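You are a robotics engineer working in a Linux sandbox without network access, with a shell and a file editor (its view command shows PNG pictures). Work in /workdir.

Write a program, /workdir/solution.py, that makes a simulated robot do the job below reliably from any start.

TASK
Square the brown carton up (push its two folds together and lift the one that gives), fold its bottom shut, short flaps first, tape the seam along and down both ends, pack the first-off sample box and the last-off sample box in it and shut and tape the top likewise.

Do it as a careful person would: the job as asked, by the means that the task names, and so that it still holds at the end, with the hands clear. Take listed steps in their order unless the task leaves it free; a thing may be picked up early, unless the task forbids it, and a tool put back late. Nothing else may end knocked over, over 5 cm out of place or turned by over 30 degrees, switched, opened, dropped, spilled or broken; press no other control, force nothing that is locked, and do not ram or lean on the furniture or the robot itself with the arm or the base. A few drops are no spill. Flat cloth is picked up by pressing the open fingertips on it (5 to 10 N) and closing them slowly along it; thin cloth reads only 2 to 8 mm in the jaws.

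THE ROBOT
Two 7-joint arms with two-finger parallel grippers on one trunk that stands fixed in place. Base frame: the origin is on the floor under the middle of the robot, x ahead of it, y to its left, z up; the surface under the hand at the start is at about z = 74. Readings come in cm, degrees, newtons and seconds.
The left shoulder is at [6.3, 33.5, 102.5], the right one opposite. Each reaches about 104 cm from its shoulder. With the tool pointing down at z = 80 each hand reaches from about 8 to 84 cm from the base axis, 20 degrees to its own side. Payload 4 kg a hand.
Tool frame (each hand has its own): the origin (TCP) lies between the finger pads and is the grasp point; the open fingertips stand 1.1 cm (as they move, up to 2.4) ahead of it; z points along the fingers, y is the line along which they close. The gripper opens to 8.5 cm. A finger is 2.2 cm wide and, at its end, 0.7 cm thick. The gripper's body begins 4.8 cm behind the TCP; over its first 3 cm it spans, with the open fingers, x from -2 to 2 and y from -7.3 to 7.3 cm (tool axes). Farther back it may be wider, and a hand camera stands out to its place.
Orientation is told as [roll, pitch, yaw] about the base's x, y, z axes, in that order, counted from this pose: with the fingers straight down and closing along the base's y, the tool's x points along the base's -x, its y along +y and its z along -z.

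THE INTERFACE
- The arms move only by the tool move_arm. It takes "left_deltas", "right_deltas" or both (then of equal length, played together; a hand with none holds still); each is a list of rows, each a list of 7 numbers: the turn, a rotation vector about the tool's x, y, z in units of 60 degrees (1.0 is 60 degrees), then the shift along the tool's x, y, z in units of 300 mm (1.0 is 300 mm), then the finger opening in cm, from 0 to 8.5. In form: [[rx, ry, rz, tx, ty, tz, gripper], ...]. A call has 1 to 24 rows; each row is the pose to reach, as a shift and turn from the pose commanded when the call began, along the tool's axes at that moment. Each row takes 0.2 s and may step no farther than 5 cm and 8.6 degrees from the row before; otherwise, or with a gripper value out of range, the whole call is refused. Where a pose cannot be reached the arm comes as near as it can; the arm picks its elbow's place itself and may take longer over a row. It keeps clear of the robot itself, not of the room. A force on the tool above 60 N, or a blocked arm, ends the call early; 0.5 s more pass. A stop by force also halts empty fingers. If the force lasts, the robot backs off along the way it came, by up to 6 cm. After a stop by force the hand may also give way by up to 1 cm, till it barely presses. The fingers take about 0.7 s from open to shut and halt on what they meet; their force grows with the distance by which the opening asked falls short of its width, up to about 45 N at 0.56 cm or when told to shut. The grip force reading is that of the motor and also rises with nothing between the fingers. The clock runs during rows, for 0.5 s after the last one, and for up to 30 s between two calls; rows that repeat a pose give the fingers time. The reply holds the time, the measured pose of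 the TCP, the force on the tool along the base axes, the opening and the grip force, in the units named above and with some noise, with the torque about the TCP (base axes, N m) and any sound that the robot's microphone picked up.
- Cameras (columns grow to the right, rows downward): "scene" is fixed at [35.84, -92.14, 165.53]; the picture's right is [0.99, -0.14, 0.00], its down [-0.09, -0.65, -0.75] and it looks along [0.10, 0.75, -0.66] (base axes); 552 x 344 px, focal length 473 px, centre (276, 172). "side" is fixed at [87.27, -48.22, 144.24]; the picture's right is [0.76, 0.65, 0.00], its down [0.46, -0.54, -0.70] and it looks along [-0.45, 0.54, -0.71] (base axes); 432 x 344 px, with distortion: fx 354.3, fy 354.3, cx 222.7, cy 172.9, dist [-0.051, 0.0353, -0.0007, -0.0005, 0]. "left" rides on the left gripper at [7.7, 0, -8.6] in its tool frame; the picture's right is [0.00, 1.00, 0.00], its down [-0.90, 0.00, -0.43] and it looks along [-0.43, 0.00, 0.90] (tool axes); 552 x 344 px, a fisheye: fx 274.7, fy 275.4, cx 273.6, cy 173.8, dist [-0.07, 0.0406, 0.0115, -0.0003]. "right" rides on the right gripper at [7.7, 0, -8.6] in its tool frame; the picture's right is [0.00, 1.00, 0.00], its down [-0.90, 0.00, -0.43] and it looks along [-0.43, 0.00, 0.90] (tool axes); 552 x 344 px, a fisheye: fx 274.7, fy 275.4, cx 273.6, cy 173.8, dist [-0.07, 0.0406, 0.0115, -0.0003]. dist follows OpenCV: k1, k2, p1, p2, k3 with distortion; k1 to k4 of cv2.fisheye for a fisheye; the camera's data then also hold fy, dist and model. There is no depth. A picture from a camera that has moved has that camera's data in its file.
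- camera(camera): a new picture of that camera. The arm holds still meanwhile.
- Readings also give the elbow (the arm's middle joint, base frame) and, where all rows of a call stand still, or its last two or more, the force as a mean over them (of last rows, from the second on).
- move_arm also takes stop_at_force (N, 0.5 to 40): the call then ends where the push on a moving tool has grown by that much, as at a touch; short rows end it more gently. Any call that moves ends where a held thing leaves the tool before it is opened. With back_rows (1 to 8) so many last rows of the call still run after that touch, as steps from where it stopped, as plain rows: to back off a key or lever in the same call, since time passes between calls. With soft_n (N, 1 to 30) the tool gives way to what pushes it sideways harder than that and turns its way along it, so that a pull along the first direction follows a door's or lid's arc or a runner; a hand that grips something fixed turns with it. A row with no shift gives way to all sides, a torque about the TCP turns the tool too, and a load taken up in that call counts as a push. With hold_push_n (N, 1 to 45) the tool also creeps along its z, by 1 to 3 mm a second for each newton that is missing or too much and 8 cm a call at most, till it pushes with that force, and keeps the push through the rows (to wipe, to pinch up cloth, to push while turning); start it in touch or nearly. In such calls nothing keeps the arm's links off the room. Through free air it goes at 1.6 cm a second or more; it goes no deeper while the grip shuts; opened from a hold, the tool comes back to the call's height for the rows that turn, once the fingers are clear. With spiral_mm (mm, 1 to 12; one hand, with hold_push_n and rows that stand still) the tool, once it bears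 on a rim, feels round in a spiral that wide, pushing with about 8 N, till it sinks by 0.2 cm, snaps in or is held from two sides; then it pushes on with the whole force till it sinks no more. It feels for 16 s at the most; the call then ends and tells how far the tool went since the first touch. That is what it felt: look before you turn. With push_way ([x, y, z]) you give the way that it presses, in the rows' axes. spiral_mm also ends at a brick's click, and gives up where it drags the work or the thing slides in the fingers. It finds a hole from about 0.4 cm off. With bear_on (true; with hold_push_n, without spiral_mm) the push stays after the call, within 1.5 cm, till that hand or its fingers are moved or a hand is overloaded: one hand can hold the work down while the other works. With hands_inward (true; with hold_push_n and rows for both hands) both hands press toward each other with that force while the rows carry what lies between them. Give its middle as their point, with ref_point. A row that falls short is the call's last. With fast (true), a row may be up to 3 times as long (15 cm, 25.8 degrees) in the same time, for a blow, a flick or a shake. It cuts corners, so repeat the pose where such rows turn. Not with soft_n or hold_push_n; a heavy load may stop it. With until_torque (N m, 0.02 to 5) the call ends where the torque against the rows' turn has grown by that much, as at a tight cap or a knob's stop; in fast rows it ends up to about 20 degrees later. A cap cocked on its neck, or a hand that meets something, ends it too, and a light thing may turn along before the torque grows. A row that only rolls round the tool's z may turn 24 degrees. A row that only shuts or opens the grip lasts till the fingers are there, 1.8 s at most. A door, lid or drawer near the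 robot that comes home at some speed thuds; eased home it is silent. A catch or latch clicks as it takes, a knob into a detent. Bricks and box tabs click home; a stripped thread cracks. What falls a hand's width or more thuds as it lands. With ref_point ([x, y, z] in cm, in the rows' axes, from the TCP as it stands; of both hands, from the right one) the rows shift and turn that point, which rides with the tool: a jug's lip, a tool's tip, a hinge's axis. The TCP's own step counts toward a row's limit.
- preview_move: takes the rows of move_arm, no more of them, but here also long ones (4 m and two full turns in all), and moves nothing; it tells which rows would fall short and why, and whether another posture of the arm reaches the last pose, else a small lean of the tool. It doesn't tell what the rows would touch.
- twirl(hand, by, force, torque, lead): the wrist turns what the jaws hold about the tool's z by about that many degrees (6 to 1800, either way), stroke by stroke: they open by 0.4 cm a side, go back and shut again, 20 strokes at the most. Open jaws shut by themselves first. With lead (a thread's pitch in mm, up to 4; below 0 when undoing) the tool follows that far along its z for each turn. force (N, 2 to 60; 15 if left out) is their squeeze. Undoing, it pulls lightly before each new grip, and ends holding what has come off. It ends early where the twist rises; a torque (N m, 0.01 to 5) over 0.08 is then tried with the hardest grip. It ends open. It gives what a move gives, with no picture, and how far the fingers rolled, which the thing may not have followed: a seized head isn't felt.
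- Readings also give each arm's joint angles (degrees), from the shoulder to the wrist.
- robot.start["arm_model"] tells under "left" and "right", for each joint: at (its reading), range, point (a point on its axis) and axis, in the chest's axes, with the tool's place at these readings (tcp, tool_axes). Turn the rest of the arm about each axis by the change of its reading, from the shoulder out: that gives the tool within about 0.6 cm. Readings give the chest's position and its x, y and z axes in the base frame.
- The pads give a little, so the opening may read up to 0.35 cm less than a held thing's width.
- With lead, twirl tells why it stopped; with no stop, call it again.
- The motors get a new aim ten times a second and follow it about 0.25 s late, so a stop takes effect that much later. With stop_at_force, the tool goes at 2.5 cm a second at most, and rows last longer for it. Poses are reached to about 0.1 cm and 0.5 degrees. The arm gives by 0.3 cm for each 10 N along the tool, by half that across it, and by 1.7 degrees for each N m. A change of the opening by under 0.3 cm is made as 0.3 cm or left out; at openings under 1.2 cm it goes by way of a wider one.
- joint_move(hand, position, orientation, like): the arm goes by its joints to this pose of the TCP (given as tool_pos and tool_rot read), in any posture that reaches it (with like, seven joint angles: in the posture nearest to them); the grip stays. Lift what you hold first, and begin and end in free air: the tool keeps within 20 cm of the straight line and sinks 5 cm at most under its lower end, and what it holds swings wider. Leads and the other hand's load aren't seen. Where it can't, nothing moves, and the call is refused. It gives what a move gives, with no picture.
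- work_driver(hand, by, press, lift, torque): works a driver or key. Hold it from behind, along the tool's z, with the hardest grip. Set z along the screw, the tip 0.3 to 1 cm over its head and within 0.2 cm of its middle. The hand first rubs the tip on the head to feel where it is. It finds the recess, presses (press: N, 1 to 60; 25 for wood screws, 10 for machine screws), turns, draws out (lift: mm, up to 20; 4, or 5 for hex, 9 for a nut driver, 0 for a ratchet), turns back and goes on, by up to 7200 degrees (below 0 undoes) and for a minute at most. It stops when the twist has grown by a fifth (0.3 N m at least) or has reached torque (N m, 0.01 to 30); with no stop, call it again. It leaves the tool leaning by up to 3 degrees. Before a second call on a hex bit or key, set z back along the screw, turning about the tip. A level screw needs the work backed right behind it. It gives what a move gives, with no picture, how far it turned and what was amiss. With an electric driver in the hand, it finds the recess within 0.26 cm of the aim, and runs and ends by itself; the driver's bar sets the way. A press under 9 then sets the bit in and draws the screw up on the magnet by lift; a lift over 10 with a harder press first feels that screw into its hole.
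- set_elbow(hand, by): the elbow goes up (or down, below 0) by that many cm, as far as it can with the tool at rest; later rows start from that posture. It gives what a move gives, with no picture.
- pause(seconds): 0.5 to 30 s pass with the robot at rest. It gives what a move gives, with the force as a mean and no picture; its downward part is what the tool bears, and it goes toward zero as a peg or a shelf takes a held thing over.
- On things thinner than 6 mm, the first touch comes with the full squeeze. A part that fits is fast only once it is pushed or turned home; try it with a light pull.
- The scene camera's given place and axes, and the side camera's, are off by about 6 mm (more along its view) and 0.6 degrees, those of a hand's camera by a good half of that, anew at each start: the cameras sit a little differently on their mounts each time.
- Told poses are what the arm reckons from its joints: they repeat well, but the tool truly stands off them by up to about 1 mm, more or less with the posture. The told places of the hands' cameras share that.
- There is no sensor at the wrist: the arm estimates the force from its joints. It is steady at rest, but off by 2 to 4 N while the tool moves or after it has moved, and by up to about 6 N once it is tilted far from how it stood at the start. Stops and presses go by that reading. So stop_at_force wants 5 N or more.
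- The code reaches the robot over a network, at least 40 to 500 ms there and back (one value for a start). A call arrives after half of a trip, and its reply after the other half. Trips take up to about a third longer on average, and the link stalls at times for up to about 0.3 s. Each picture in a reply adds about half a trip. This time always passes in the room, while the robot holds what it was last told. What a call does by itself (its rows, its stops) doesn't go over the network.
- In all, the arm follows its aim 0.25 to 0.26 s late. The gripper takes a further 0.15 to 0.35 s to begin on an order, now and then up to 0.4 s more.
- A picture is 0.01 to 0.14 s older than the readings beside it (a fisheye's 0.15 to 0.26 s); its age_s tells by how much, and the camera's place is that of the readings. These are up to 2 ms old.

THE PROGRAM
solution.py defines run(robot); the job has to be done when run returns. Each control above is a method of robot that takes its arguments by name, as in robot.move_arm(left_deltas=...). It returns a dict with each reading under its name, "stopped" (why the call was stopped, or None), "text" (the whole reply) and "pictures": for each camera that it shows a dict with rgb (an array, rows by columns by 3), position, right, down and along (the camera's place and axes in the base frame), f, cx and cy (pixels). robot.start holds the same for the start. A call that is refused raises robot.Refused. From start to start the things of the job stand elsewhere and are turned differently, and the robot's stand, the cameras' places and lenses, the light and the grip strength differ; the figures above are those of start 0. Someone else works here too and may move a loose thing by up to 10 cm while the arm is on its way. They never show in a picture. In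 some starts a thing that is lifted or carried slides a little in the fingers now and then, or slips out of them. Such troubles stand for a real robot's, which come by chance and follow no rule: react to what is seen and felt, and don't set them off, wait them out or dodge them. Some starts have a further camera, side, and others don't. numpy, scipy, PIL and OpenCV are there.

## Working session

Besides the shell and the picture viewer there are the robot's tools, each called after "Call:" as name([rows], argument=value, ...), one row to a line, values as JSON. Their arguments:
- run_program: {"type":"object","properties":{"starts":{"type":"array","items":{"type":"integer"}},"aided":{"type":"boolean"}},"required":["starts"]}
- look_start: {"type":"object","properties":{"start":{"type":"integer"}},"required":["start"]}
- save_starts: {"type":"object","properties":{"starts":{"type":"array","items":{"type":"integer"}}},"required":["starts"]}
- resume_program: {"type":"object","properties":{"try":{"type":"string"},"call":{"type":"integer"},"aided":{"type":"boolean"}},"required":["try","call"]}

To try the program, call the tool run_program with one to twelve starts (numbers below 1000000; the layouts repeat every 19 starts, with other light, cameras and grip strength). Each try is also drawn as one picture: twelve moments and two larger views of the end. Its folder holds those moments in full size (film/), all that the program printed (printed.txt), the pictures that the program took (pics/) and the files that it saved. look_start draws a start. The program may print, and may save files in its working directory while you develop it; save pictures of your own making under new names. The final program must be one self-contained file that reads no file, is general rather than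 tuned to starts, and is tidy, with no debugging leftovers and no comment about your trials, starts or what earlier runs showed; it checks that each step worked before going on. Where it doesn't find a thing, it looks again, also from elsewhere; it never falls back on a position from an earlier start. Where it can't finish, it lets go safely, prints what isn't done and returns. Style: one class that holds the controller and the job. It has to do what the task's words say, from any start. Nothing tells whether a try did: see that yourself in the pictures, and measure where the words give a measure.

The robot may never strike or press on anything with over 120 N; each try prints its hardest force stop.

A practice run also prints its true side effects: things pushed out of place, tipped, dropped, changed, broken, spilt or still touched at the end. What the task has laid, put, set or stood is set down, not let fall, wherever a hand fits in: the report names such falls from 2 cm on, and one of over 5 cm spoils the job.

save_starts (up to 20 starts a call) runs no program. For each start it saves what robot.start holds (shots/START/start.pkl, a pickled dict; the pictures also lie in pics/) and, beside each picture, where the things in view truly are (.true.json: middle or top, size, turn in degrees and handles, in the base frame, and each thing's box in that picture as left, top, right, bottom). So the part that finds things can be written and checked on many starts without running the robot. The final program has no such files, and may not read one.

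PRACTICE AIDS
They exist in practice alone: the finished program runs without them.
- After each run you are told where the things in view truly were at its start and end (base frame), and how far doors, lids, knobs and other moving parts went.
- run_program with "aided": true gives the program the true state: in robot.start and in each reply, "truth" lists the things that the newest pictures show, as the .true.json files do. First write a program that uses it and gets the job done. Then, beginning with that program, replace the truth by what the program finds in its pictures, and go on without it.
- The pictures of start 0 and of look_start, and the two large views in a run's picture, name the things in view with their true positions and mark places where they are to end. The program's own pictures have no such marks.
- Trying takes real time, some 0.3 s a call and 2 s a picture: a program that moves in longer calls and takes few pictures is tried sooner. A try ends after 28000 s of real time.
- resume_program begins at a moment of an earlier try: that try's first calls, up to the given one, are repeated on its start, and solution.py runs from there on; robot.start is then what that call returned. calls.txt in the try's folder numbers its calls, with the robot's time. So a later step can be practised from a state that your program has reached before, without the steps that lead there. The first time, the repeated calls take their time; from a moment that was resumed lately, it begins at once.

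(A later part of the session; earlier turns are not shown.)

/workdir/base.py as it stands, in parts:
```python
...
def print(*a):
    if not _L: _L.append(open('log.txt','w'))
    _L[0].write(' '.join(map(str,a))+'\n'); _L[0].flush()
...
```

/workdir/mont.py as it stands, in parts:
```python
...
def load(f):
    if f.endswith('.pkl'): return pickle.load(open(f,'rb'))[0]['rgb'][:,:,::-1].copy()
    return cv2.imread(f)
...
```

```bash
cd /workdir && cat job.py
```

```text
"""Erect a carton, tape its bottom, pack two sample boxes in it and tape its top.

Lengths are in cm and angles in degrees, in the robot's base frame. A tool pose is
(position, axes, opening). On the carton, u runs along the seam towards the right
hand's end and n = Z x u runs across it.
"""
import re

import cv2
import numpy as np
from scipy.optimize import minimize
from scipy.spatial.transform import Rotation

X, Y, Z = np.eye(3)
HANDS = ('left', 'right')
SIDE = {'left': -1, 'right': 1}
TABLE = 74.0
CAMERA = np.array([7.7, 0, -8.6])
# Joint angles beyond these would turn the wrist inside out.
NATURAL = np.array([180, 180, 180, 180, 125, 180, 180])

# The carton: half lengths between its creases, flap length and card thickness.
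LONG, WIDE, TALL, FLAP, CARD = 10.0, 7.0, 5.05, 7.0, 0.35
# Height of the middle of its body when it lies on a long wall, stands on its open
# top flaps or stands on its shut bottom.
MIDDLE = {'lying': WIDE + CARD, 'inverted': TALL + FLAP + 0.05, 'upright': TALL + 0.2}
BOX = np.array([6.8, 3.6, 6.8])
NAMES = {'green': 'first-off sample box', 'blue': 'last-off sample box'}

# The tape gun as it lies, from its middle: along the handle, to the left and up.
GUN_HEIGHT = 2.9
GUN_GRIP = np.array([-4.2, -1.76, 0.8])
GUN_ROLLER = np.array([14.15, -5.05, 0.0])


def sin(deg):
    return np.sin(np.radians(deg))


def cos(deg):
    return np.cos(np.radians(deg))


def unit(v):
    return np.asarray(v, float) / np.linalg.norm(v)


def rot(axis, deg):
    return Rotation.from_rotvec(unit(axis) * np.radians(deg)).as_matrix()


def rotvec(matrix):
    return np.degrees(Rotation.from_matrix(matrix).as_rotvec())


def heading(start, end):
    """The turn about the vertical from one direction to another."""
    return np.degrees(np.arctan2(np.cross(start, end)[2], start @ end))


def blend(start, end, part):
    return start @ Rotation.from_rotvec(np.radians(rotvec(start.T @ end)) * part).as_matrix()


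def axes(fingers, camera):
    """Tool axes with the fingers along one direction and the camera towards another."""
    z = unit(fingers)
    y = unit(np.cross(z, camera))
    return np.column_stack([np.cross(y, z), y, z])


def tips_at(point, tool, gap):
    """The pose that puts the point midway between the fingertips at a given place."""
    lead = np.interp(gap, [0, 2.5, 5, 7, 8.5], [2.4, 2.35, 2.08, 1.6, 1.1])
    return point - lead * tool[:, 2], tool, gap


def looking(eye, target):
    """The pose of a hand whose camera is at one place and looks at another."""
    sight = unit(target - eye)
    fingers = rot(np.cross(Z, sight), 25.5) @ sight
    tool = axes(fingers, fingers - sight)
    return eye - tool @ CAMERA, tool, 8.5


def shifted(pose, by):
    return (pose[0] + by, *pose[1:])


#VISION_FUNCTIONS
class Job:
    """The controller of both arms, and the job that it does with them."""

    def __init__(self, robot):
        self.robot = robot
        self.now = robot.start
        self.arms = self.arm_models()
        self.aim = {hand: (*self.pose(hand), 8.5) for hand in HANDS}
        self.heard = ''
        self.stance, self.at, self.u = 'flat', None, -Y
        self.flaps = {'bottom': [0, 0, 0], 'top': [0, 0, 0]}
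        self.boxes = {}
        self.gun = None
        self.fold_spot = self.tape_spot = None
        self.roller = GUN_ROLLER - GUN_GRIP

    # ---- The arms' geometry ----

    def arm_models(self):
        start = self.robot.start
        chest, origin = np.array(start['chest axes']).T, np.array(start['chest position'])
        return {hand: dict(at=np.array(model['at']), range=np.array(model['range']),
                           points=np.array(model['point']) @ chest.T + origin,
                           axes=np.array([chest @ unit(axis) for axis in model['axis']]),
                           tcp=chest @ model['tcp'] + origin,
                           tool=chest @ np.array(model['tool_axes']).T)
                for hand, model in start['arm_model'].items() if hand in HANDS}

    def forward(self, hand, joints):
        """The tool's position and axes, and the joints' points and axes, at these angles."""
        arm = self.arms[hand]
        turns = Rotation.from_rotvec(arm['axes'] * np.radians(joints - arm['at'])[:, None])
        total, shift, points, ways = np.eye(3), np.zeros(3), [], []
        for turn, point, axis in zip(turns.as_matrix(), arm['points'], arm['axes']):
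            points.append(total @ point + shift)
            ways.append(total @ axis)
            shift = shift + total @ (point - turn @ point)
            total = total @ turn
        return total @ arm['tcp'] + shift, total @ arm['tool'], np.array(points), np.array(ways)

    def leeway(self, hand, path):
        """How far the joints stay from their ends along a path; below 0 if it is out of reach."""
        low, high = np.clip(self.arms[hand]['range'].T, -NATURAL, NATURAL)
        joints, least = np.array(self.now[hand + '_joint angles']), 90.0
        counts = [self.row_count(*leg, 10, 25) for leg in zip([self.aim[hand]] + path, path)]
        for goal, tool, _ in self.rows(self.aim[hand], path, counts):
            for count in range(16):
                tcp, now, points, ways = self.forward(hand, joints)
                error = np.r_[(goal - tcp) / 30, np.radians(rotvec(tool @ now.T))]
                if count > 7 and np.linalg.norm(error) < 2e-3:
                    break
                jacobian = np.vstack([np.cross(ways, tcp - points).T / 30, ways.T])
                inverse = jacobian.T @ np.linalg.inv(jacobian @ jacobian.T + 1e-3 * np.eye(6))
                change = inverse @ error
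                if count < 7:
                    crowding = ((2 * joints - low - high) / (high - low)) ** 5
                    elbow_up = np.cross(ways, points[3] - points)[:, 2] * (np.arange(7) < 3) / 80
                    change += 0.08 * (np.eye(7) - inverse @ jacobian) @ (elbow_up - crowding)
                change *= min(1, 0.4 / (abs(change).max() + 1e-9))
                joints = np.clip(joints + np.degrees(change), low, high)
            miss = np.linalg.norm(error)
            room = min((joints - low).min(), (high - joints).min())
            least = min(least, room if miss < 0.01 else -100 * miss)
        return least

    # ---- Moving ----

    def pose(self, hand):
        turn = Rotation.from_euler('xyz', self.now[hand + '_tool_rot'], degrees=True)
        return np.array(self.now[hand + '_tool_pos']), turn.as_matrix() * [-1, 1, -1]

    def force(self, hand):
        return np.array(self.now[hand + '_contact_force'])

    def resync(self, hand):
        self.aim[hand] = (*self.pose(hand), self.aim[hand][2])

    @staticmethod
    def row_count(start, end, step, turn):
        return max(1, int(np.ceil(max(np.linalg.norm(end[0] - start[0]) / step,
                                      np.linalg.norm(rotvec(start[1].T @ end[1])) / turn) - 1e-6)))

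    @staticmethod
    def rows(start, path, counts):
        """A path with each of its legs cut into so many rows."""
        return [(last[0] + (end[0] - last[0]) * part, blend(last[1], end[1], part), end[2])
                for last, end, count in zip([start] + path, path, counts)
                for part in np.arange(1, count + 1) / count]

    def go(self, step=4.0, turn=8.0, hold=0, guard=None, **paths):
        """Moves one hand or both through poses, in step. False if a force stopped them."""
        paths = {hand: path if isinstance(path, list) else [path] for hand, path in paths.items()}
        length = max(map(len, paths.values()))
        paths = {hand: path + path[-1:] * (length + hold - len(path))
                 for hand, path in paths.items()}
        counts = [max(self.row_count(([self.aim[hand]] + path)[index], path[index], step, turn)
                      for hand, path in paths.items()) for index in range(length + hold)]
        paths = {hand: self.rows(self.aim[hand], path, counts) for hand, path in paths.items()}
        done = 0
        while done < sum(counts):
            lead = max(self.row_count(self.aim[hand], rows[done], 4.9, 8.55)
                       for hand, rows in paths.items())
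            played = self.play({hand: (self.rows(self.aim[hand], [rows[done]], [lead])
                                       + rows[done + 1:])[:24] for hand, rows in paths.items()}, guard)
            if played is None:
                return False
            if played < lead:
                raise RuntimeError('a hand cannot reach where it has to go')
            done += played - lead + 1
        return True

    def play(self, paths, guard):
        """One call of move_arm. Gives the number of rows done, or None after a stop by force."""
        order = {'stop_at_force': guard} if guard else {}
        for hand, rows in paths.items():
            origin, frame, _ = self.aim[hand]
            order[hand + '_deltas'] = [
                np.r_[rotvec(frame.T @ tool) / 60, frame.T @ (point - origin) / 30, gap].tolist()
                for point, tool, gap in rows]
        self.now = self.robot.move_arm(**order)
        text, stopped = self.now['text'], self.now['stopped']
        self.heard += ' '.join(re.findall(r'heard:.*', text))
        done = len(next(iter(paths.values())))
        if stopped and re.search(r'row \d+', stopped):
            done = min(done, int(re.search(r'row (\d+)', stopped).group(1)))
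        for hand, rows in paths.items():
            self.aim[hand] = rows[done - 1]
            if stopped or hand + ' hand out of reach' in text:
                self.resync(hand)
        return None if stopped and 'left the tool' not in stopped else done

    def swing_path(self, hand, goal, long_way):
        """Straight to a pose, with the wrist twisting the short or the long way round."""
        start, frame, _ = self.aim[hand]
        normal = np.cross(frame[:, 2], goal[1][:, 2])
        tilt = np.degrees(np.arctan2(np.linalg.norm(normal), frame[:, 2] @ goal[1][:, 2]))
        normal = normal if tilt > 0.01 else X
        twist = heading(X, (rot(normal, tilt) @ frame).T @ goal[1][:, 0])
        twist -= long_way * 360 * np.sign(twist)
        count = 1 + int(max(np.linalg.norm(goal[0] - start) / 4.5, np.hypot(tilt, twist) / 8.3))
        return [(start + (goal[0] - start) * part,
                 rot(normal, tilt * part) @ frame @ rot(Z, twist * part), goal[2])
                for part in np.arange(1, count + 1) / count]

    def best_swing(self, hand, path):
        """The leeway and the rows of the better swing to the first pose of a path."""
        options = []
        for long_way in (False, True):
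            rows = self.swing_path(hand, path[0], long_way)
            leeway = min(self.leeway(hand, rows[2::3] + path), 12)
            options.append((leeway - len(rows) / 20, rows))
            if leeway == 12:
                break
        return max(options, key=lambda option: option[0])

    def swing(self, **paths):
        """Through free air to the first pose of each path, so that the rest of it is in reach."""
        rows = {hand: self.best_swing(hand, path if isinstance(path, list) else [path])[1]
                for hand, path in paths.items()}
        if not self.go(step=4.8, turn=8.5, **rows):
            raise RuntimeError('a hand met something on its way')

    def either_way(self, hand, path):
        """The path, or the same with the gripper turned half round, whichever the arm does best."""
        turned = [(point, tool * [-1, -1, 1], gap) for point, tool, gap in path]
        return max(path, turned, key=lambda option: self.best_swing(hand, option)[0])

    def set_gap(self, hand, gap, hold=3):
        self.go(hold=hold, **{hand: (*self.aim[hand][:2], gap)})

    def press(self, hand, way, force, load, give, most):
        """Moves along a direction, by no more than a length, till load() reads a force.

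        give is how far the hand goes for each newton. False if it finds nothing to press on.
        """
        gone = 0.0
        for _ in range(12):
            missing = force - load()
            step = np.clip(gone + give * missing, -most, most) - gone
            if abs(missing) < 0.2 * force or abs(step) < 0.05:
                break
            self.go(**{hand: shifted(self.aim[hand], step * way)}, step=0.3, hold=1)
            gone += step
        return load() > 0.5 * force

    def rise(self, height, hands=HANDS):
        """Straight up to a height above the table."""
        low = {hand: TABLE + height - self.aim[hand][0][2] for hand in hands}
        low = {hand: shifted(self.aim[hand], by * Z) for hand, by in low.items() if by > 0.5}
        if low:
            self.go(**low)

    def pause(self, seconds):
        self.now = self.robot.pause(seconds=seconds)

    def picture(self, hand):
        return self.robot.camera(camera=hand)['pictures'][hand]

    #VISION_METHODS
    # ---- The carton's frame ----

    @property
    def n(self):
        return np.cross(Z, self.u)

    @property
    def middle(self):
        return self.at + MIDDLE[self.stance] * Z

    @property
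    def rim(self):
        """The middle of the plane of the upper creases."""
        return self.middle + TALL * Z

    def view_carton(self):
        """Pictures of the carton from above its two ends."""
        target = np.array([*self.at[:2], TABLE + MIDDLE.get(self.stance, 6)])
        over = np.array([np.clip(target[0], 39, 46), np.clip(target[1], -14, 8), target[2] + 33])
        self.rise(over[2] - TABLE - 17)
        self.swing(**{hand: looking(over - SIDE[hand] * 22 * rot(Z, 78) @ X, target)
                      for hand in HANDS})
        self.pause(0.5)
        return [self.picture(hand) for hand in HANDS]

    def stand_by(self, hand):
        self.swing(**{hand: (np.array([42, -SIDE[hand] * 33, TABLE + 31]),
                             axes(-Z, -SIDE[hand] * Y), 8.5)})

    # ---- The sample boxes ----

    def box_pose(self, at, along, height, gap):
        """Over a box that stands at a place; at height 0 the pads lie on its broad faces."""
        return at + (BOX[2] - 1.3 + height) * Z, axes(-Z, along), gap

    def take_box(self, colour, then):
        """Grips a box with the left hand. then(along) gives the poses that are to follow."""
        for _ in range(4):
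            at, along = self.boxes[colour]
            options = [[self.box_pose(at, way, 14, 5.8), self.box_pose(at, way, 0, 5.8)]
                       + then(way) for way in (along, -along)]
            path = max(options, key=lambda option: self.best_swing('left', option)[0])
            self.rise(20, ['left'])
            self.swing(left=path)
            at, along = self.find_box(colour)
            along = along * np.sign(along @ path[0][1][:, 0])
            if np.linalg.norm((at - path[0][0])[:2]) > 3:
                continue
            self.go(left=self.box_pose(at, along, 5.5, 5.8))
            if self.go(left=self.box_pose(at, along, 0, 5.8), step=1.5):
                self.set_gap('left', BOX[1] + 0.4, 1)
                self.set_gap('left', BOX[1] - 0.3)
< truncated lines 342-413 >
... folds together, lifts the right one and sets the creases past square."""
        u, base = self.u, self.at - WIDE * self.u

        def finger(side, lean, along, height):
            """Both fingertips' inner edges at a place; lean is outwards."""
            tool = axes(-Z * cos(lean) - side * u * sin(lean), side * u)
            edge = base + along * u + (height + max(0, -2.2 * tool[2, 0])) * Z
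            return tips_at(edge + 1.1 * tool[:, 0], tool, 5.0)

        def left(along, height, lean=7):
            return finger(-1, lean, along, height)

        def right(along, height, lean=-6):
            return finger(1, lean, along, height)

        def arc(angle, out, down, lean):
            return right(LONG + 2 * WIDE * cos(angle) + out, 2 * WIDE * sin(angle) + 0.3 - down, lean)

        slant = u * cos(20) - Z * sin(20)
        fork = axes(-u * sin(20) - Z * cos(20), self.n)

        def over_fold(along, height):
            """The outer pad lies on the right wall and the inner fingertip on the upper one."""
            return tips_at(base + along * u + height * Z - 2.25 * slant, fork, 4.5)

        def on_fold(angle, press=0.0, out=0.0):
            along = LONG + 2 * WIDE * cos(angle) - 0.3 + max(0, -1.5 * cos(angle) / sin(angle))
            return over_fold(along + out, 2 * WIDE * sin(angle) - 0.76 - press)

        self.swing(left=[left(-12, 14), left(-11, 0)], right=[right(25.5, 14), right(25.5, 0)])
        self.go(left=left(-12, 2), right=right(25.5, 2))
        self.go(left=[left(-12, -0.05), left(-9.6, -0.05)],
                right=[right(25.5, 0.15), right(23.5, 0.15)], step=1)
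        self.go(left=[left(-9.4, -0.05), left(-7.3, -0.05)],
                right=[right(23.3, 2), right(21.2, 2)], step=0.3, hold=2)
        self.go(left=left(-9.4, 0.05), right=right(23, 3), step=0.5)
        self.go(left=[left(-9.4, 0.05)] * 4 + [left(-9.9, 0.15, 30)],
                right=[arc(angle, -0.6, 0.5, -6) for angle in (20, 30, 40, 50)]
                + [arc(angle, 0, 1.5, 0) for angle in (60, 70, 80, 90)], step=1.5)
        self.go(right=[arc(angle, 0.5, 1.5, 0) for angle in (75, 60, 45, 30)]
                + [right(24, 8, 0), right(24, 13, 0)], step=3)
        self.swing(right=[over_fold(24, 13), on_fold(30), on_fold(130)])
        self.go(right=[on_fold(30, 0, 1.5)] + [on_fold(angle) for angle in (30, 45, 60, 75, 90)]
                + [on_fold(90, 0.8)], step=1.5)
        self.go(left=[left(-12, 2, 30), left(-15, 20, 30), left(-28, 22, 20)])
        self.go(right=[on_fold(angle, 0.6) for angle in (100, 110, 120, 127, 132)], step=1)
        self.pause(7)
        self.go(right=[on_fold(angle, -1.5) for angle in (130, 110, 100, 90, 80)]
                + [over_fold(17, 22)], step=2)
        self.stance, self.at = 'lying', base
        self.find_carton()

    # ---- Turning the carton ----

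    def tumble(self, stance, sense, lean, offset):
        """Squeezes the end walls and gives the carton a quarter turn about its length.

        With sense 1 the upper side comes towards the robot. The hands begin leaning that way
        by lean, and hold the walls at offset from their middles.
        """
        u, middle, twist = self.u, self.middle, heading(self.u, -Y)
        before, after = MIDDLE[self.stance], MIDDLE[stance]
        open_end = TALL + FLAP if self.stance == 'lying' and stance == 'inverted' else after

        def pose(hand, part, lift, clear=-0.35):
            up = rot(u, lean) @ Z
            tool = axes(-SIDE[hand] * u * cos(32) - up * sin(32), up)
            edge = offset + SIDE[hand] * (LONG + CARD + clear) * u
            point, _, gap = tips_at(edge - 1.1 * tool[:, 0], tool, 6.0)
            turn = rot(Z, twist * part) @ rot(u, sense * 90 * part)
            height = before * cos(90 * part) + open_end * sin(90 * part) + lift
            centre = self.at + (self.fold_spot - self.at) * part + height * Z
            return centre + turn @ point, turn @ tool, gap

        def both(*poses):
            return {hand: [pose(hand, *args) for args in poses] for hand in HANDS}

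        carry = [(part, 1.5) for part in np.linspace(0, 1, 7)]
        self.swing(**both((0, 9, 5), (0, 0), *carry))
        self.go(**both((0, 0, 2.5), (0, 0, 0.6)), step=3)
        self.go(**both((0, 0)), step=0.3, hold=1)
        self.go(**both(*carry), step=2, turn=6)
        self.go(**both((1, -0.1), (1, -0.1), (1, 0, 0.5), (1, 1, 3)), step=0.8)
        self.go(**both((1, 12, 6)))
        self.stance, self.at, self.u = stance, self.fold_spot, -Y
        self.find_carton()

    def swivel(self, spot, way):
        """Squeezes the end walls from above and moves the carton to a spot, with u along way."""
        at, u, twist, height = self.at, self.u, heading(self.u, way), self.rim[2] - TABLE - 3

        def pose(hand, part, lift, clear=-0.3):
            out = SIDE[hand] * rot(Z, twist * part) @ u
            lean = 4 if hand == 'left' else 18
            tool = axes(-Z * cos(lean) - out * sin(lean), -SIDE[hand] * out)
            edge = at + (spot - at) * part + (LONG + CARD + clear) * out + (height + lift) * Z
            return tips_at(edge - 1.1 * SIDE[hand] * tool[:, 0], tool, 6.0)

        def both(*poses):
            return {hand: [pose(hand, *args) for args in poses] for hand in HANDS}

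        carry = [(part, 0.5) for part in np.linspace(0, 1, 10)]
        self.swing(**both((0, 11, 2), (0, 0), *carry[::3]))
        self.go(**both((0, 0, 2), (0, 0, 0.6)), step=3)
        self.go(**both((0, 0)), step=0.3)
        self.go(**both(*carry), turn=6)
        self.go(**both((1, 0), (1, 0), (1, 0, 0.5), (1, 0, 2)), step=1)
        self.go(**both((1, 11, 2)))
        self.at, self.u = spot, way
        self.find_carton()

    def stand_up(self):
        self.tumble('inverted', -1, 20, 1.5 * Z)

    def turn_over(self):
        self.swivel(self.fold_spot, -Y)
        self.tumble('lying', 1, -70, 0 * Z)
        self.tumble('upright', 1, -55, 2 * self.n)

    # ---- Folding the flaps ----

    @property
    def upper(self):
        return 'bottom' if self.stance == 'inverted' else 'top'

    @staticmethod
    def on_flap(crease, out, angle, reach, lean, gap):
        """Fingertips on the outer face of a flap that is folded in by an angle."""
        tool = axes(-Z * cos(lean) - out * sin(lean), out)
        along, normal = Z * cos(angle) - out * sin(angle), out * cos(angle) + Z * sin(angle)
        edge = 1.1 * np.clip(5 * tool[:, 0] @ normal, -1, 1) * tool[:, 0]
        return tips_at(crease + reach * along + CARD * normal + edge, tool, gap)

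    def fold_short_flaps(self):
        """Folds both short flaps in at once and holds them till their creases have set."""
        def both(*angles):
            return {hand: [self.on_flap(self.rim + SIDE[hand] * LONG * self.u - CARD * Z,
                                        SIDE[hand] * self.u, angle, 4.5, 20, 0.0)
                           for angle in angles] for hand in HANDS}

        deepest = 118 if self.upper == 'bottom' else 111
        self.swing(**{hand: shifted(path[0], 5 * Z) for hand, path in both(-25).items()})
        self.go(**both(-25, 0, 15, 30, 45, 60, 75, 90, 100, deepest), step=1.5)
        self.pause(7)
        self.go(**both(100, 90, 75, 60, 45), step=2)
        self.flaps[self.upper] = [64, 0, 0]
        self.find_carton()

    def fold_long_flaps(self):
        """While the left hand holds the short flaps down, the right one rolls the near long flap
        over them by its edge. The left hand then folds the far one."""
        rim, u, n = self.rim, self.u, self.n
        pinch = axes(-u * sin(62) - Z * cos(62), Z)

        def near(angle, gap=0.0, back=0.0):
            turn = rot(-u, angle)
            grip = 9.6 * u - CARD / 2 * n + 5 * Z - back * pinch[:, 2]
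            return rim - WIDE * n + turn @ grip, turn @ pinch, gap

        def far(angle):
            return self.on_flap(rim + WIDE * n, n, angle, 5, 0, 8.5)

        def above(height, across=2.8):
            return tips_at(rim + across * n + height * Z, axes(-Z, n), 8.5)

        self.swing(left=[above(10), far(0)], right=[shifted(near(0, 3, 6), 4 * Z), near(0), near(72)])
        self.go(left=above(5), right=near(0, 3, 5))
        self.go(left=above(-0.7), step=1.5)
        self.go(right=near(0, 3), step=1.5)
        self.set_gap('right', 0.0)
        self.go(right=[near(angle) for angle in range(10, 51, 10)], turn=5)
        self.go(left=[above(9), above(9, 10.5), far(-15)], step=3)
        self.go(left=[far(angle) for angle in (0, 15, 30, 45, 60, 75, 90, 94)],
                right=[near(angle) for angle in (50, 50, 50, 50, 56, 62, 67, 72)], step=1.5)
        self.pause(8)
        self.go(left=[far(angle) for angle in (75, 60, 45)] + [above(9, 4)],
                right=[near(angle) for angle in (62, 52, 45)], step=2)
        self.set_gap('right', 2.0, 2)
        self.go(right=[near(45, 2, 5), shifted(near(45, 2, 8), 5 * Z)], step=2)
        self.flaps[self.upper] = [87, 40, 52]
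        self.find_carton()

    # ---- Taping ----

    def hold_seam(self):
        """The left fingers close both long flaps and hold them, one on either side of the seam."""
        tool = axes(-Z * cos(15) - self.u * sin(15), self.u)

        def pose(angle, lift=0.0):
            gap = 2 * (WIDE - 5.2 * sin(angle) - CARD * cos(angle))
            height = 5.2 * cos(angle) + CARD * sin(angle) + 0.28 + lift
            return tips_at(self.rim + 3 * self.u + height * Z, tool, gap)

        self.swing(left=[pose(38, 5), pose(90)])
        self.go(left=[pose(angle) for angle in (38, 45, 52, 60, 68, 76, 83, 90)] + [pose(90, -0.8)],
                step=0.5)

    def hold_side(self):
        """The left fingers move out of the gun's way and press the carton to the table."""
        tool = axes(-Z * cos(30) + self.n * sin(30), -self.n)

        def pose(lift, across=-5):
            return tips_at(self.rim + across * self.n + (0.9 + lift) * Z, tool, 8.5)

        self.go(left=shifted(self.aim['left'], 4 * Z), step=1)
        self.go(left=shifted(self.aim['left'], 2 * Z - 8 * self.n))
        self.swing(left=[pose(5, -7), pose(0)])
        self.go(left=[pose(1.5), pose(0.3)], step=1.2, hold=1)
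        free = self.force('left')
        self.press('left', -Z, 14, lambda: (self.force('left') - free)[2], 0.04, 2.0)

    def gun_grip(self, height, gap):
        at, along = self.gun
        lie = np.column_stack([along, np.cross(Z, along), Z])
        return at + lie @ GUN_GRIP + (GUN_HEIGHT + height) * Z, axes(-Z, along), gap

    def gun_pose(self, along, height, lean, across=0.0):
        """The hand's pose with the gun's roller at a place by the seam and its handle leaning back."""
        down = self.u * sin(lean) - Z * cos(lean)
        lie = np.column_stack([down, np.cross(self.n, down), self.n])
        roller = self.rim + along * self.u + across * self.n + height * Z
        return roller - lie @ self.roller, axes(-self.n, down), 0.0

    def take_gun(self):
        self.swing(right=[self.gun_grip(16, 4.6), self.gun_grip(0, 4.6)])
        self.find_gun()
        self.go(right=self.gun_grip(5, 4.6))
        self.go(right=self.gun_grip(0, 4.6), step=1.5)
        self.set_gap('right', 0.0, 4)
        self.roller = GUN_ROLLER - GUN_GRIP
        self.check_gun()
        self.go(right=self.gun_grip(1.5, 0.0), step=0.5)
        self.go(right=self.gun_grip(22, 0.0), step=2.5)
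        self.check_gun()

    def gun_between(self):
        """The gun hanging clear of everything, between its place and the carton."""
        _, tool, gap = self.gun_pose(0, 0, -5)
        return self.at + np.array([2, -22, self.rim[2] - TABLE + 23]), rot(Z, -15) @ tool, gap

    def put_gun_back(self):
        self.go(right=[self.gun_between(), self.gun_grip(22, 0.0), self.gun_grip(2, 0.0)], turn=6, step=3)
        self.go(right=self.gun_grip(-0.05, 0.0), step=0.5, hold=1)
        self.set_gap('right', 4.6)
        self.rise(20, ['right'])

    def tape(self):
        """Runs one strip up the left end, along the seam and down the right end, and cuts it."""
        def stroke(*poses, step=0.6, turn=4):
            return self.go(right=[self.gun_pose(*pose) for pose in poses], step=step, turn=turn)

        def twist():
            return np.array(self.now['right_moment']) @ self.n

        def bear(pose, way, force, load, give):
            """Presses the roller on; where it then is tells how the gun sits in the hand."""
            self.press('right', way, force, load, give, 1.8)
            point, tool, _ = self.gun_pose(*pose)
            self.roller = self.roller + (point - self.aim['right'][0]) @ tool * [1, -1, -1]

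        self.swivel(self.tape_spot, rot(Z, 210) @ X)
        self.stand_by('right')
        self.hold_seam()
        self.take_gun()
        self.go(right=self.gun_between(), turn=6, step=3)
        stroke((-12, 4, -5, 6), (-13.5, 3, -5), (-13, -4, -5), step=3, turn=6)
        self.check_gun()
        weight, slack = self.force('right')[2], twist()
        self.heard = ''
        stroke((-11.6, -4, -5), step=0.4)
        bear((-10.8, -4, -5), self.u, 4.2, lambda: (twist() - slack) / 0.18, 0.14)
        stroke((-10.8, 0, -5), (-10.6, 0.7, -5), (-10, 1.05, -5), (-8, 1.05, -5), step=0.5)
        bear((-8, 1.05, -5), -Z, 7, lambda: self.force('right')[2] - weight, 0.04)
        stroke((-5, 1.05, -2))
        self.hold_side()
        stroke((2, 1.05, 8), (9, 1.05, 8), (10.2, 1, 5), (10.8, 0.5, 0), (11, 0, -8),
               (10.9, -0.6, -18), (10.8, -0.9, -35), (10.6, -1.2, -54), (10.6, -1.2, -54))
        if slack - twist() < 0.4:
            bear((10.6, -1.2, -54), -self.u, 5, lambda: (slack - twist()) / 0.11, 0.1)
        stroke((10.6, -4.2, -54))
        stroke((10.7, -4.2, -48), (10.9, -4.2, -39), turn=3)
        stroke((14, -4.2, -35), (16, 3, -20), step=2)
        self.go(left=shifted(self.aim['left'], 8 * Z - 4 * self.n))
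        stroke((14, 4, -5, 12), step=3, turn=6)
        self.put_gun_back()
        self.flaps[self.upper] = [90, 90, 90]
        self.find_carton()

    # ---- The job ----

    def steps(self):
        return [
            ('find the things', self.survey),
            ('move the boxes out of the way', self.park_boxes),
            ('slide the carton to the work spot', self.place_flat),
            ('square the carton up', self.square),
            ('stand it on its top flaps', self.stand_up),
            ('fold the short bottom flaps', self.fold_short_flaps),
            ('fold the long bottom flaps', self.fold_long_flaps),
            ('tape the bottom', self.tape),
            ('turn the carton over', self.turn_over),
            ('pack the first-off sample box', lambda: self.pack('green')),
            ('pack the last-off sample box', lambda: self.pack('blue')),
            ('fold the short top flaps', self.fold_short_flaps),
            ('fold the long top flaps', self.fold_long_flaps),
            ('tape the top', self.tape)]


def run(robot):
    Job(robot).run()
```

```bash
cd /workdir && sed -n 338,416p job.py; echo ------; cat dev.py; echo -----; cat aid.py; echo ----; cat mk.py; cat cam.py; cat sm.sh L.sh show.py
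```

```text
            self.go(left=self.box_pose(at, along, 5.5, 5.8))
            if self.go(left=self.box_pose(at, along, 0, 5.8), step=1.5):
                self.set_gap('left', BOX[1] + 0.4, 1)
                self.set_gap('left', BOX[1] - 0.3)
                if self.holds_box():
                    return along
            self.set_gap('left', 5.8)
        raise RuntimeError(f'the {NAMES[colour]} could not be gripped')

    def holds_box(self):
        return self.now['left_finger_gap'] > BOX[1] - 0.2

    def park_boxes(self):
        """Sets boxes that stand in the way of the work down at the left."""
        for colour in sorted(self.boxes, key=lambda colour: -self.boxes[colour][0][1]):
            at = self.boxes[colour][0]
            if at[1] > 26.5:
                continue
            spots = [np.array([x, 28.5, TABLE]) for x in range(36, 59)]
            spot = min((spot for spot in spots if all(
                np.linalg.norm(spot - other[0]) > 10 for name, other in self.boxes.items()
                if name != colour)), key=lambda spot: abs(spot[0] - np.clip(at[0], 40, 52)))
            way = lambda along: X if along @ X > -0.3 else -X
            along = self.take_box(colour, lambda along: [self.box_pose(spot, way(along), 0, 3)])
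            gap = self.aim['left'][2]
            self.go(left=shifted(self.aim['left'], 8.5 * Z), step=3)
            self.swing(left=self.box_pose(spot, way(along), 8.5, gap))
            self.go(left=self.box_pose(spot, way(along), 1, gap), step=3)
            self.go(left=self.box_pose(spot, way(along), -0.1, gap), step=0.5)
            self.set_gap('left', 5.8)
            self.boxes[colour] = spot, X
            self.rise(20, ['left'])

    def pack(self, colour):
        """Stands a box in one end of the carton, with the hand's camera over the other end."""
        end = -1 if colour == 'green' else 1
        spot, way = self.at + 4.2 * end * self.u + 2 * CARD * Z, -end * self.u
        self.stand_by('right')
        self.take_box(colour, lambda along: [])
        gap = self.aim['left'][2]
        self.go(left=shifted(self.aim['left'], 20 * Z), step=3)
        self.swing(left=[self.box_pose(spot, way, 19.3, gap), self.box_pose(spot, way, 0, gap)])
        self.go(left=self.box_pose(spot, way, 1.2, gap), step=2)
        self.go(left=self.box_pose(spot, way, -0.25, gap), step=0.4)
        self.set_gap('left', 4.8)
        self.go(left=self.box_pose(spot, way, 19, 4.8), step=3)
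        self.find_carton()

    # ---- Squaring the carton up ----

    def place_flat(self):
        """Presses on the flat carton with both hands and slides it to the work spot."""
        goal = self.fold_spot - 3 * Y
        for _ in range(4):
            self.find_carton()
            at, u, twist = self.at, self.u, heading(self.u, -Y)
            if np.linalg.norm(goal - at) < 2 and abs(twist) < 5:
                return

            def pose(hand, part, height):
                way = SIDE[hand] * rot(Z, twist * part ** 1.5) @ u
                point = at + (goal - at) * part + 12 * way + height * Z
                return tips_at(point, axes(-Z, way), 8.0)

            paths = {hand: self.either_way(hand, [pose(hand, 0, 12), pose(hand, 0, 2.5)] + [
                pose(hand, part, 0.45) for part in np.linspace(0, 1, 9)] + [pose(hand, 1, 4)])
                for hand in HANDS}
            self.swing(**paths)
            self.go(**{hand: path[1] for hand, path in paths.items()})
            self.go(**{hand: path[2] for hand, path in paths.items()}, step=0.6, hold=1)
            self.go(**{hand: path[3:] for hand, path in paths.items()}, step=1.5, turn=4)
            self.at, self.u = goal, -Y
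        raise RuntimeError('the flat carton does not slide to the work spot')

    def square(self):
        """Pushes the two folds together, lifts the right one and sets the creases past square."""
        u, base = self.u, self.at - WIDE * self.u

        def finger(side, lean, along, height):
------

import pickle, sys, base64, traceback, time
_LOG=[]
def log(*a):
    if not _LOG: _LOG.append(open('log.txt','w'))
    _LOG[0].write(' '.join(map(str,a))+'\n'); _LOG[0].flush()
LOC={'front bottom flap':(0,-5.05,-7),'front top flap':(0,5.05,-7),'back bottom flap':(0,-5.05,7),'back top flap':(0,5.05,7),
 'left bottom flap':(-10,-4.7,0),'left top flap':(-10,4.7,0),'right bottom flap':(10,-4.7,0),'right top flap':(10,4.7,0),'right wall':(10,0,-7),'back wall':(10,0,7),'left wall':(-10,0,7)}
fm=lambda v,n=1:','.join('%.*f'%(n,x) for x in v)
class Spy:
    def __init__(s,robot,job,n):
        s.r=robot; s.job=job; s.n=n; s.start=robot.start; s.Refused=robot.Refused; s.T={}; s.cur={}; s.up(robot.start)
    def dog(s):
        if s.n>800: raise KeyboardInterrupt('watchdog')
    def up(s,r):
        s.cur={t['name']:t for t in r.get('truth',[])}
        for n in('red tape gun','first-off sample box','last-off sample box','leaflet'):
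            if n in s.cur and n in s.T:
                a,b=s.T[n],s.cur[n]; d=np.linalg.norm(np.subtract(a['centre'],b['centre']))
                if (d>.4 or abs(a['tilt']-b['tilt'])>3) and (b['centre'][2]<78 or n=='leaflet') and (a['centre'][2]<78 or b['tilt']>3 or n=='leaflet'): log('   @@',s.n,n,a['centre'],a['yaw'],'->',b['centre'],b['yaw'],b['tilt'])
        s.T.update(s.cur)
    def who(s):
        f=sys._getframe(2); out=[]
        while f:
            n=f.f_code.co_name
            if n not in('play','go','swing','set_gap','rise','pause','picture','stroke','<listcomp>','<dictcomp>','<lambda>'): return '%s:%d'%(n[:12],f.f_lineno)
            f=f.f_back
    def angs(s):
        T=s.cur; c=T.get('brown carton')
        if not c: return ''
        g=lambda n:('%.0f'%T['brown carton '+n]['now'] if 'brown carton '+n in T else '-')
        w=[T['brown carton '+n]['now'] for n in('right wall','left wall') if 'brown carton '+n in T]+[180-T['brown carton '+n]['now'] for n in('back wall',) if 'brown carton '+n in T]
        return '|C %s y%.0f t%s W%s B%s T%s'%(fm(c['centre']),c['yaw'],c['tilt'],'%.0f'%w[0] if w else '-',*[','.join(g(n+' '+e+' flap') for n in('left','right','front','back')) for e in('bottom','top')])
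    def move_arm(s,**k):
        s.dog(); r=s.r.move_arm(**k); s.n+=1; s.up(r); w=s.who()
        hs=[h for h in HANDS if h+'_deltas' in k]
        log(s.n,w,'t%.0f'%r['t'],*['|%s %s F%s g%.2f M%.2f'%(h[0],fm(r[h+'_tool_pos']),fm(r[h+'_contact_force'],0),r[h+'_finger_gap'],np.array(r[h+'_moment'])@s.job.n) for h in hs],s.angs(),'||',*[h[0]+' '+fm(r[h+'_joint angles'],0) for h in hs])
        ex=[l for l in r['text'].split('\n') if l and not l.startswith(('t:','stops so far','left_','right_','chest','left joints allow','right joints allow'))]
        if ex: log('   >>',s.n,w,' / '.join(ex)[:260])
        for h in hs:
            q=np.array(r[h+'_joint angles']); lim=s.job.arms[h]['range']
            if min((q-lim[:,0]).min(),(lim[:,1]-q).min())<3 or abs(q[4])>120: log('   !q',s.n,w,h,fm(q,0))
        return r
    def pause(s,**k):
        s.dog(); r=s.r.pause(**k); s.n+=1; s.up(r); return r
    def camera(s,camera):
        s.dog(); r=s.r.camera(camera=camera); s.n+=1; s.up(r); j=s.job; p=dict(r['pictures'][camera])
        p['rgb']=cv2.imencode('.png',p['rgb'])[1]
        pickle.dump(dict(pic=p,truth=dict(s.T),seen=list(s.cur),who=s.who(),hand=camera,now={k:v for k,v in j.now.items() if k not in('pictures','truth')},state=j.state()),open('p%03d_%s.pkl'%(s.n,camera),'wb'))
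        return r
class Dev(Job):
    def __init__(s,robot):
        st=pickle.loads(base64.b64decode(STATE[min(STATE,key=lambda t:abs(t-robot.start.get('t',0)))])) if STATE else None
        s.saved=st; spy=Spy(robot,s,st['calls'] if st else 0); Job.__init__(s,spy)
        if st: s.__dict__.update(st['state']); spy.T={**st['T'],**spy.T}
    def arm_models(s): return s.saved['state']['arms'] if s.saved else Job.arm_models(s)
    def state(s): return {k:v for k,v in s.__dict__.items() if k not in('robot','now','saved')}
    def true_carton(s):
        T=s.robot.cur if len(s.robot.cur)>8 else s.robot.T
        if s.stance=='flat':
            c=s.robot.T['brown carton']; u=rot(Z,c['yaw'])@X; log('   #flat',c['centre'],c['yaw']); return np.array([*c['centre'][:2],TABLE])+7*u,u
        A=[];P=[]
        for n,l in LOC.items():
            if 'brown carton '+n in T: A.append(l); P.append(T['brown carton '+n]['pivot'])
        A=np.array(A,float); P=np.array(P); M=Rotation.align_vectors(P-P.mean(0),A-A.mean(0))[0].as_matrix(); o=P.mean(0)-M@A.mean(0)
        log('   #carton',s.stance,fm(o,2),'u',fm(M[:,0],2),'top',fm(M[:,1],2),'thought',fm(s.at),fm(s.u,2))
        assert abs(o[2]-TABLE-MIDDLE[s.stance])<1.2
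        u=unit(M[:,0]*[1,1,0]); return np.array([*o[:2],TABLE]),u*np.sign(u@s.u)
    def true_thing(s,n):
        t=s.robot.T[n]; log('   #'+n,t['centre'],t['yaw'],t['tilt'],n in s.robot.cur); return np.array([*t['centre'][:2],TABLE]),rot(Z,t['yaw'])@X
    def run(s):
        steps=s.steps()
        try:
            if s.saved and s.saved['step'] is None: return EXP(s)
            for i in range(s.saved['step'] if s.saved else 0,min(len(steps),LAST+1)):
                pickle.dump(dict(step=i,calls=s.robot.n,state=s.state(),T=s.robot.T,t=s.now['t']),open('state%d.pk'%i,'wb'))
                log('==',i,steps[i][0],'call',s.robot.n,time.strftime('%T')); steps[i][1]()
            pickle.dump(dict(step=i+1,calls=s.robot.n,state=s.state(),T=s.robot.T,t=s.now['t']),open('state%d.pk'%(i+1),'wb')); log('== end call',s.robot.n)
        except BaseException: log('== FAIL',traceback.format_exc()[-700:])
def run(robot): Dev(robot).run()
-----

def _survey(s):
    s.rise(33)
    for l,r in ((30,-30),(6,-56)):
        s.swing(left=(np.array([45,l,109.]),axes(-Z,Y),8.5),right=(np.array([45,r,109.]),axes(-Z,-Y),8.5)); s.pause(.5)
        for h in HANDS: s.picture(h)
    s.at,s.u=s.true_carton(); s.gun=s.true_thing('red tape gun')
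    for c,n in NAMES.items(): s.boxes[c]=s.true_thing(n)
    at,a=s.true_thing('leaflet'); P=[at+k*a-9.65*np.cross(Z,a) for k in np.linspace(-21,21,22)]
    edge=min(p[0] for p in P if -28<p[1]<16)
    s.fold_spot=np.array([np.clip(edge-13,41,44),0,TABLE]); s.tape_spot=np.array([np.clip(edge-17,38,43),0,TABLE])
    log('   #edge',edge)
def _find_carton(s): s.view_carton(); s.at,s.u=s.true_carton()
def _find_box(s,c): s.pause(.5); s.picture('left'); s.boxes[c]=s.true_thing(NAMES[c]); return s.boxes[c]
def _find_gun(s): s.pause(.5); s.picture('right'); s.gun=s.true_thing('red tape gun')
def _check_gun(s):
    s.picture('right'); t=s.robot.T['red tape gun']; p,R=s.pose('right')
    log('   #held',fm(R.T@(t['centre']-p)),fm(R.T@(t['handles'][0]-p)),s.now['right_grasp_force'],fm(s.roller,2))
    assert np.linalg.norm(R.T@(t['centre']-p)-[4.2,-1.7,.8])<2.5
Dev.survey=_survey; Dev.find_carton=_find_carton; Dev.find_box=_find_box; Dev.find_gun=_find_gun; Dev.check_gun=_check_gun

def _put(s): log('   #roller',fm(s.roller,2),s.heard.replace('heard:','')); Job.put_gun_back(s)
Dev.put_gun_back=_put
----
#!/usr/bin/env python3
# mk.py last [rundir step|pNNN ...] [+aid] [+x]  -> solution.py (dev build); several (rundir, moment) pairs allowed
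import sys,base64,pickle,glob,time
a=[x for x in sys.argv[1:] if x[0]!='+']; ex=[x[1:]+'.py' for x in sys.argv[1:] if x[0]=='+']
st={}
for run,m in zip(a[1::2],a[2::2]):
    d=glob.glob('/workdir/runs/%s*'%run)[0]
    if m[0]=='p':
        p=pickle.load(open(glob.glob(f'{d}/{m}_*.pkl')[0],'rb')); S=dict(step=None,calls=int(m[1:]),state=p['state'],T=p['truth'])
    else:
        S=pickle.load(open(f'{d}/state{m}.pk','rb'))
    if 't' not in S: S['t']=[float(l.split()[1]) for l in open(d+'/calls.txt') if l.split()[0]==str(S['calls'])][0]
    st[S['t']]=base64.b64encode(pickle.dumps(S)).decode(); print('resume',d[9:],'call',S['calls'])
src=''.join(open('/workdir/'+f).read() for f in ['job.py','dev.py']+ex)+f'\nLAST={a[0]}\nSTATE={st!r}\n'
compile(src,'s','exec'); open('/workdir/solution.py','w').write(src); print(time.strftime('%T'))
import numpy as np, cv2
def project(pic,P):
    d=np.asarray(P,float)-pic['position']
    x,y,z=d@pic['right'],d@pic['down'],d@pic['along']
    k=pic.get('dist'); fy=pic.get('fy',pic['f'])
    if pic.get('model')=='fisheye':
        r=np.maximum(np.hypot(x,y),1e-9); t=np.arctan2(r,z); t2=t*t
        s=t*(1+t2*(k[0]+t2*(k[1]+t2*(k[2]+t2*k[3]))))/r; a,b=x*s,y*s
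    else:
        z=np.maximum(z,1e-3); a,b=x/z,y/z
        if k is not None:
            r2=np.minimum(a*a+b*b,2); s=1+r2*(k[0]+r2*(k[1]+r2*k[4]))
            a,b=a*s+2*k[2]*a*b+k[3]*(r2+2*a*a),b*s+k[2]*(r2+2*b*b)+2*k[3]*a*b
    return np.stack([pic['cx']+pic['f']*a,pic['cy']+fy*b],-1)
def rays(pic,px):
    px=np.asarray(px,float).reshape(-1,1,2)
    K=np.array([[pic['f'],0,pic['cx']],[0,pic.get('fy',pic['f']),pic['cy']],[0,0,1]])
    if pic.get('model')=='fisheye': n=cv2.fisheye.undistortPoints(px,K,np.array(pic['dist']))
    else: n=cv2.undistortPoints(px,K,np.array(pic.get('dist',np.zeros(5))))
    n=n.reshape(-1,2); d=n[:,:1]*pic['right']+n[:,1:]*pic['down']+pic['along']
    return d/np.linalg.norm(d,axis=1,keepdims=True)
def ortho(pic,o,a,b,ra,rb,res=.05):
    A,Bb=np.meshgrid(np.arange(*ra,res),np.arange(rb[1],rb[0],-res))
    px=project(pic,o+A[...,None]*a+Bb[...,None]*b).astype(np.float32)
    return cv2.remap(pic['rgb'],px[...,0],px[...,1],cv2.INTER_CUBIC)
def grid(im,ra,rb,res=.05,st=2):
    im=im.copy()
    for x in range(int(np.ceil(ra[0]/st))*st,int(ra[1]),st):
        c=int((x-ra[0])/res); cv2.putText(im,str(x),(c-6,10),0,.35,(0,0,255),1)
        for y in range(int(np.ceil(rb[0]/st))*st,int(rb[1]),st):
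            r=int((rb[1]-y)/res); cv2.drawMarker(im,(c,r),(0,255,255),0,4); cv2.putText(im,str(y),(0,r+4),0,.35,(0,0,255),1)
    return im
#!/bin/bash
# summary of a batch: sm.sh 031
for d in runs/$1_*; do echo "--- ${d#runs/}"; grep -E '@@|>>|#roller|Error|^ *(raise|assert)|not done|^== end|\?\?' $d/log.txt | grep -v 'heard: rip[, rip]*$' | grep -v 'heard: snap$' | sed -e 's/; the commanded pose is now the measured one//; s/(1 is at the shoulder)//; s/, approached as far as the arm can//; s/rip[, ]*/r/g; s/^ *//' | cut -c1-${2:-150} | head -${3:-14}; echo "   flips: $(grep -c "!q" $d/log.txt)"; done
L () 
{ 
    awk -v a=$2 -v b=$3 '($1>=a && $1<=b) || ($1==">>" && $2>=a && $2<=b)' runs/$1/log.txt | sed -e 's/ B[-0-9,]* T[-0-9,]*//; s/ M[-0-9.]*//g' | cut -c1-${4:-170}
}
#!/usr/bin/env python3
# show.py cols scale files... (pkl or png) -> v/m.png
import sys,pickle,cv2,numpy as np
cols=int(sys.argv[1]); sc=float(sys.argv[2]); ims=[]
for f in sys.argv[3:]:
    if f.endswith('.pkl'): im=cv2.imdecode(pickle.load(open(f,'rb'))['pic']['rgb'],1)[...,::-1].copy()
    else: im=cv2.imread(f)
    im=cv2.resize(im,None,fx=sc,fy=sc,interpolation=cv2.INTER_AREA if sc<1 else cv2.INTER_CUBIC)
    cv2.putText(im,'/'.join(f.split('/')[-2:])[-26:-4],(3,12),0,.42,(0,255,255),1); ims.append(im)
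h=max(i.shape[0] for i in ims); w=max(i.shape[1] for i in ims); rows=-(-len(ims)//cols)
M=np.zeros((h*rows,w*cols,3),np.uint8)
for k,i in enumerate(ims): M[k//cols*h:k//cols*h+i.shape[0],k%cols*w:k%cols*w+i.shape[1]]=i
cv2.imwrite('/workdir/v/m.png',M)
```

```bash
cd /workdir && ls runs/031_start7/*.pkl | xargs -n1 basename | tr '\n' ' '; python3 - <<'E'
import pickle,glob
for f in sorted(glob.glob('runs/031_start7/p*.pkl')):
    p=pickle.load(open(f,'rb')); print(f[-14:-4],p['who'],p['state']['stance'],end=' ; ')
E
./show.py 4 0.75 $(ls runs/031_start7/p*.pkl | head -16)
```

```text
p005_left.pkl p006_right.pkl p009_left.pkl p010_right.pkl p013_left.pkl p022_left.pkl p025_left.pkl p038_left.pkl p052_left.pkl p053_right.pkl p061_left.pkl p062_right.pkl p080_left.pkl p081_right.pkl p093_left.pkl p094_right.pkl p102_left.pkl p103_right.pkl p119_left.pkl p120_right.pkl p130_left.pkl p131_right.pkl p138_right.pkl p142_right.pkl p145_right.pkl p148_right.pkl p177_left.pkl p178_right.pkl p188_left.pkl p189_right.pkl p200_left.pkl p201_right.pkl p212_left.pkl p213_right.pkl p217_left.pkl p230_left.pkl p231_right.pkl p235_left.pkl p248_left.pkl p249_right.pkl p257_left.pkl p258_right.pkl p274_left.pkl p275_right.pkl p285_left.pkl p286_right.pkl p293_right.pkl p297_right.pkl p300_right.pkl p303_right.pkl p333_left.pkl p334_right.pkl /p005_left _survey:808 flat ; p006_right _survey:808 flat ; /p009_left _survey:808 flat ; p010_right _survey:808 flat ; /p013_left _find_box:816 flat ; /p022_left _find_box:816 flat ; /p025_left _find_box:816 flat ; /p038_left _find_box:816 flat ; /p052_left view_carton:313 flat ; p053_right view_carton:313 flat ; /p061_left view_carton:313 flat ; p062_right view_carton:313 flat ; /p080_left view_carton:313 lying ; p081_right view_carton:313 lying ;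 /p093_left view_carton:313 inverted ; p094_right view_carton:313 inverted ; /p102_left view_carton:313 inverted ; p103_right view_carton:313 inverted ; /p119_left view_carton:313 inverted ; p120_right view_carton:313 inverted ; /p130_left view_carton:313 inverted ; p131_right view_carton:313 inverted ; p138_right _find_gun:817 inverted ; p142_right _check_gun:819 inverted ; p145_right _check_gun:819 inverted ; p148_right _check_gun:819 inverted ; /p177_left view_carton:313 inverted ; p178_right view_carton:313 inverted ; /p188_left view_carton:313 inverted ; p189_right view_carton:313 inverted ; /p200_left view_carton:313 lying ; p201_right view_carton:313 lying ; /p212_left view_carton:313 upright ; p213_right view_carton:313 upright ; /p217_left _find_box:816 upright ; /p230_left view_carton:313 upright ; p231_right view_carton:313 upright ; /p235_left _find_box:816 upright ; /p248_left view_carton:313 upright ; p249_right view_carton:313 upright ; /p257_left view_carton:313 upright ; p258_right view_carton:313 upright ; /p274_left view_carton:313 upright ; p275_right view_carton:313 upright ; /p285_left view_carton:313 upright ; p286_right view_carton:313 upright ; p293_right _find_gun:817 upright ; p297_right _check_gun:819 upright ; p300_right _check_gun:819 upright ; p303_right _check_gun:819 upright ; /p333_left view_carton:313 upright ; p334_right view_carton:313 upright ; 
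```

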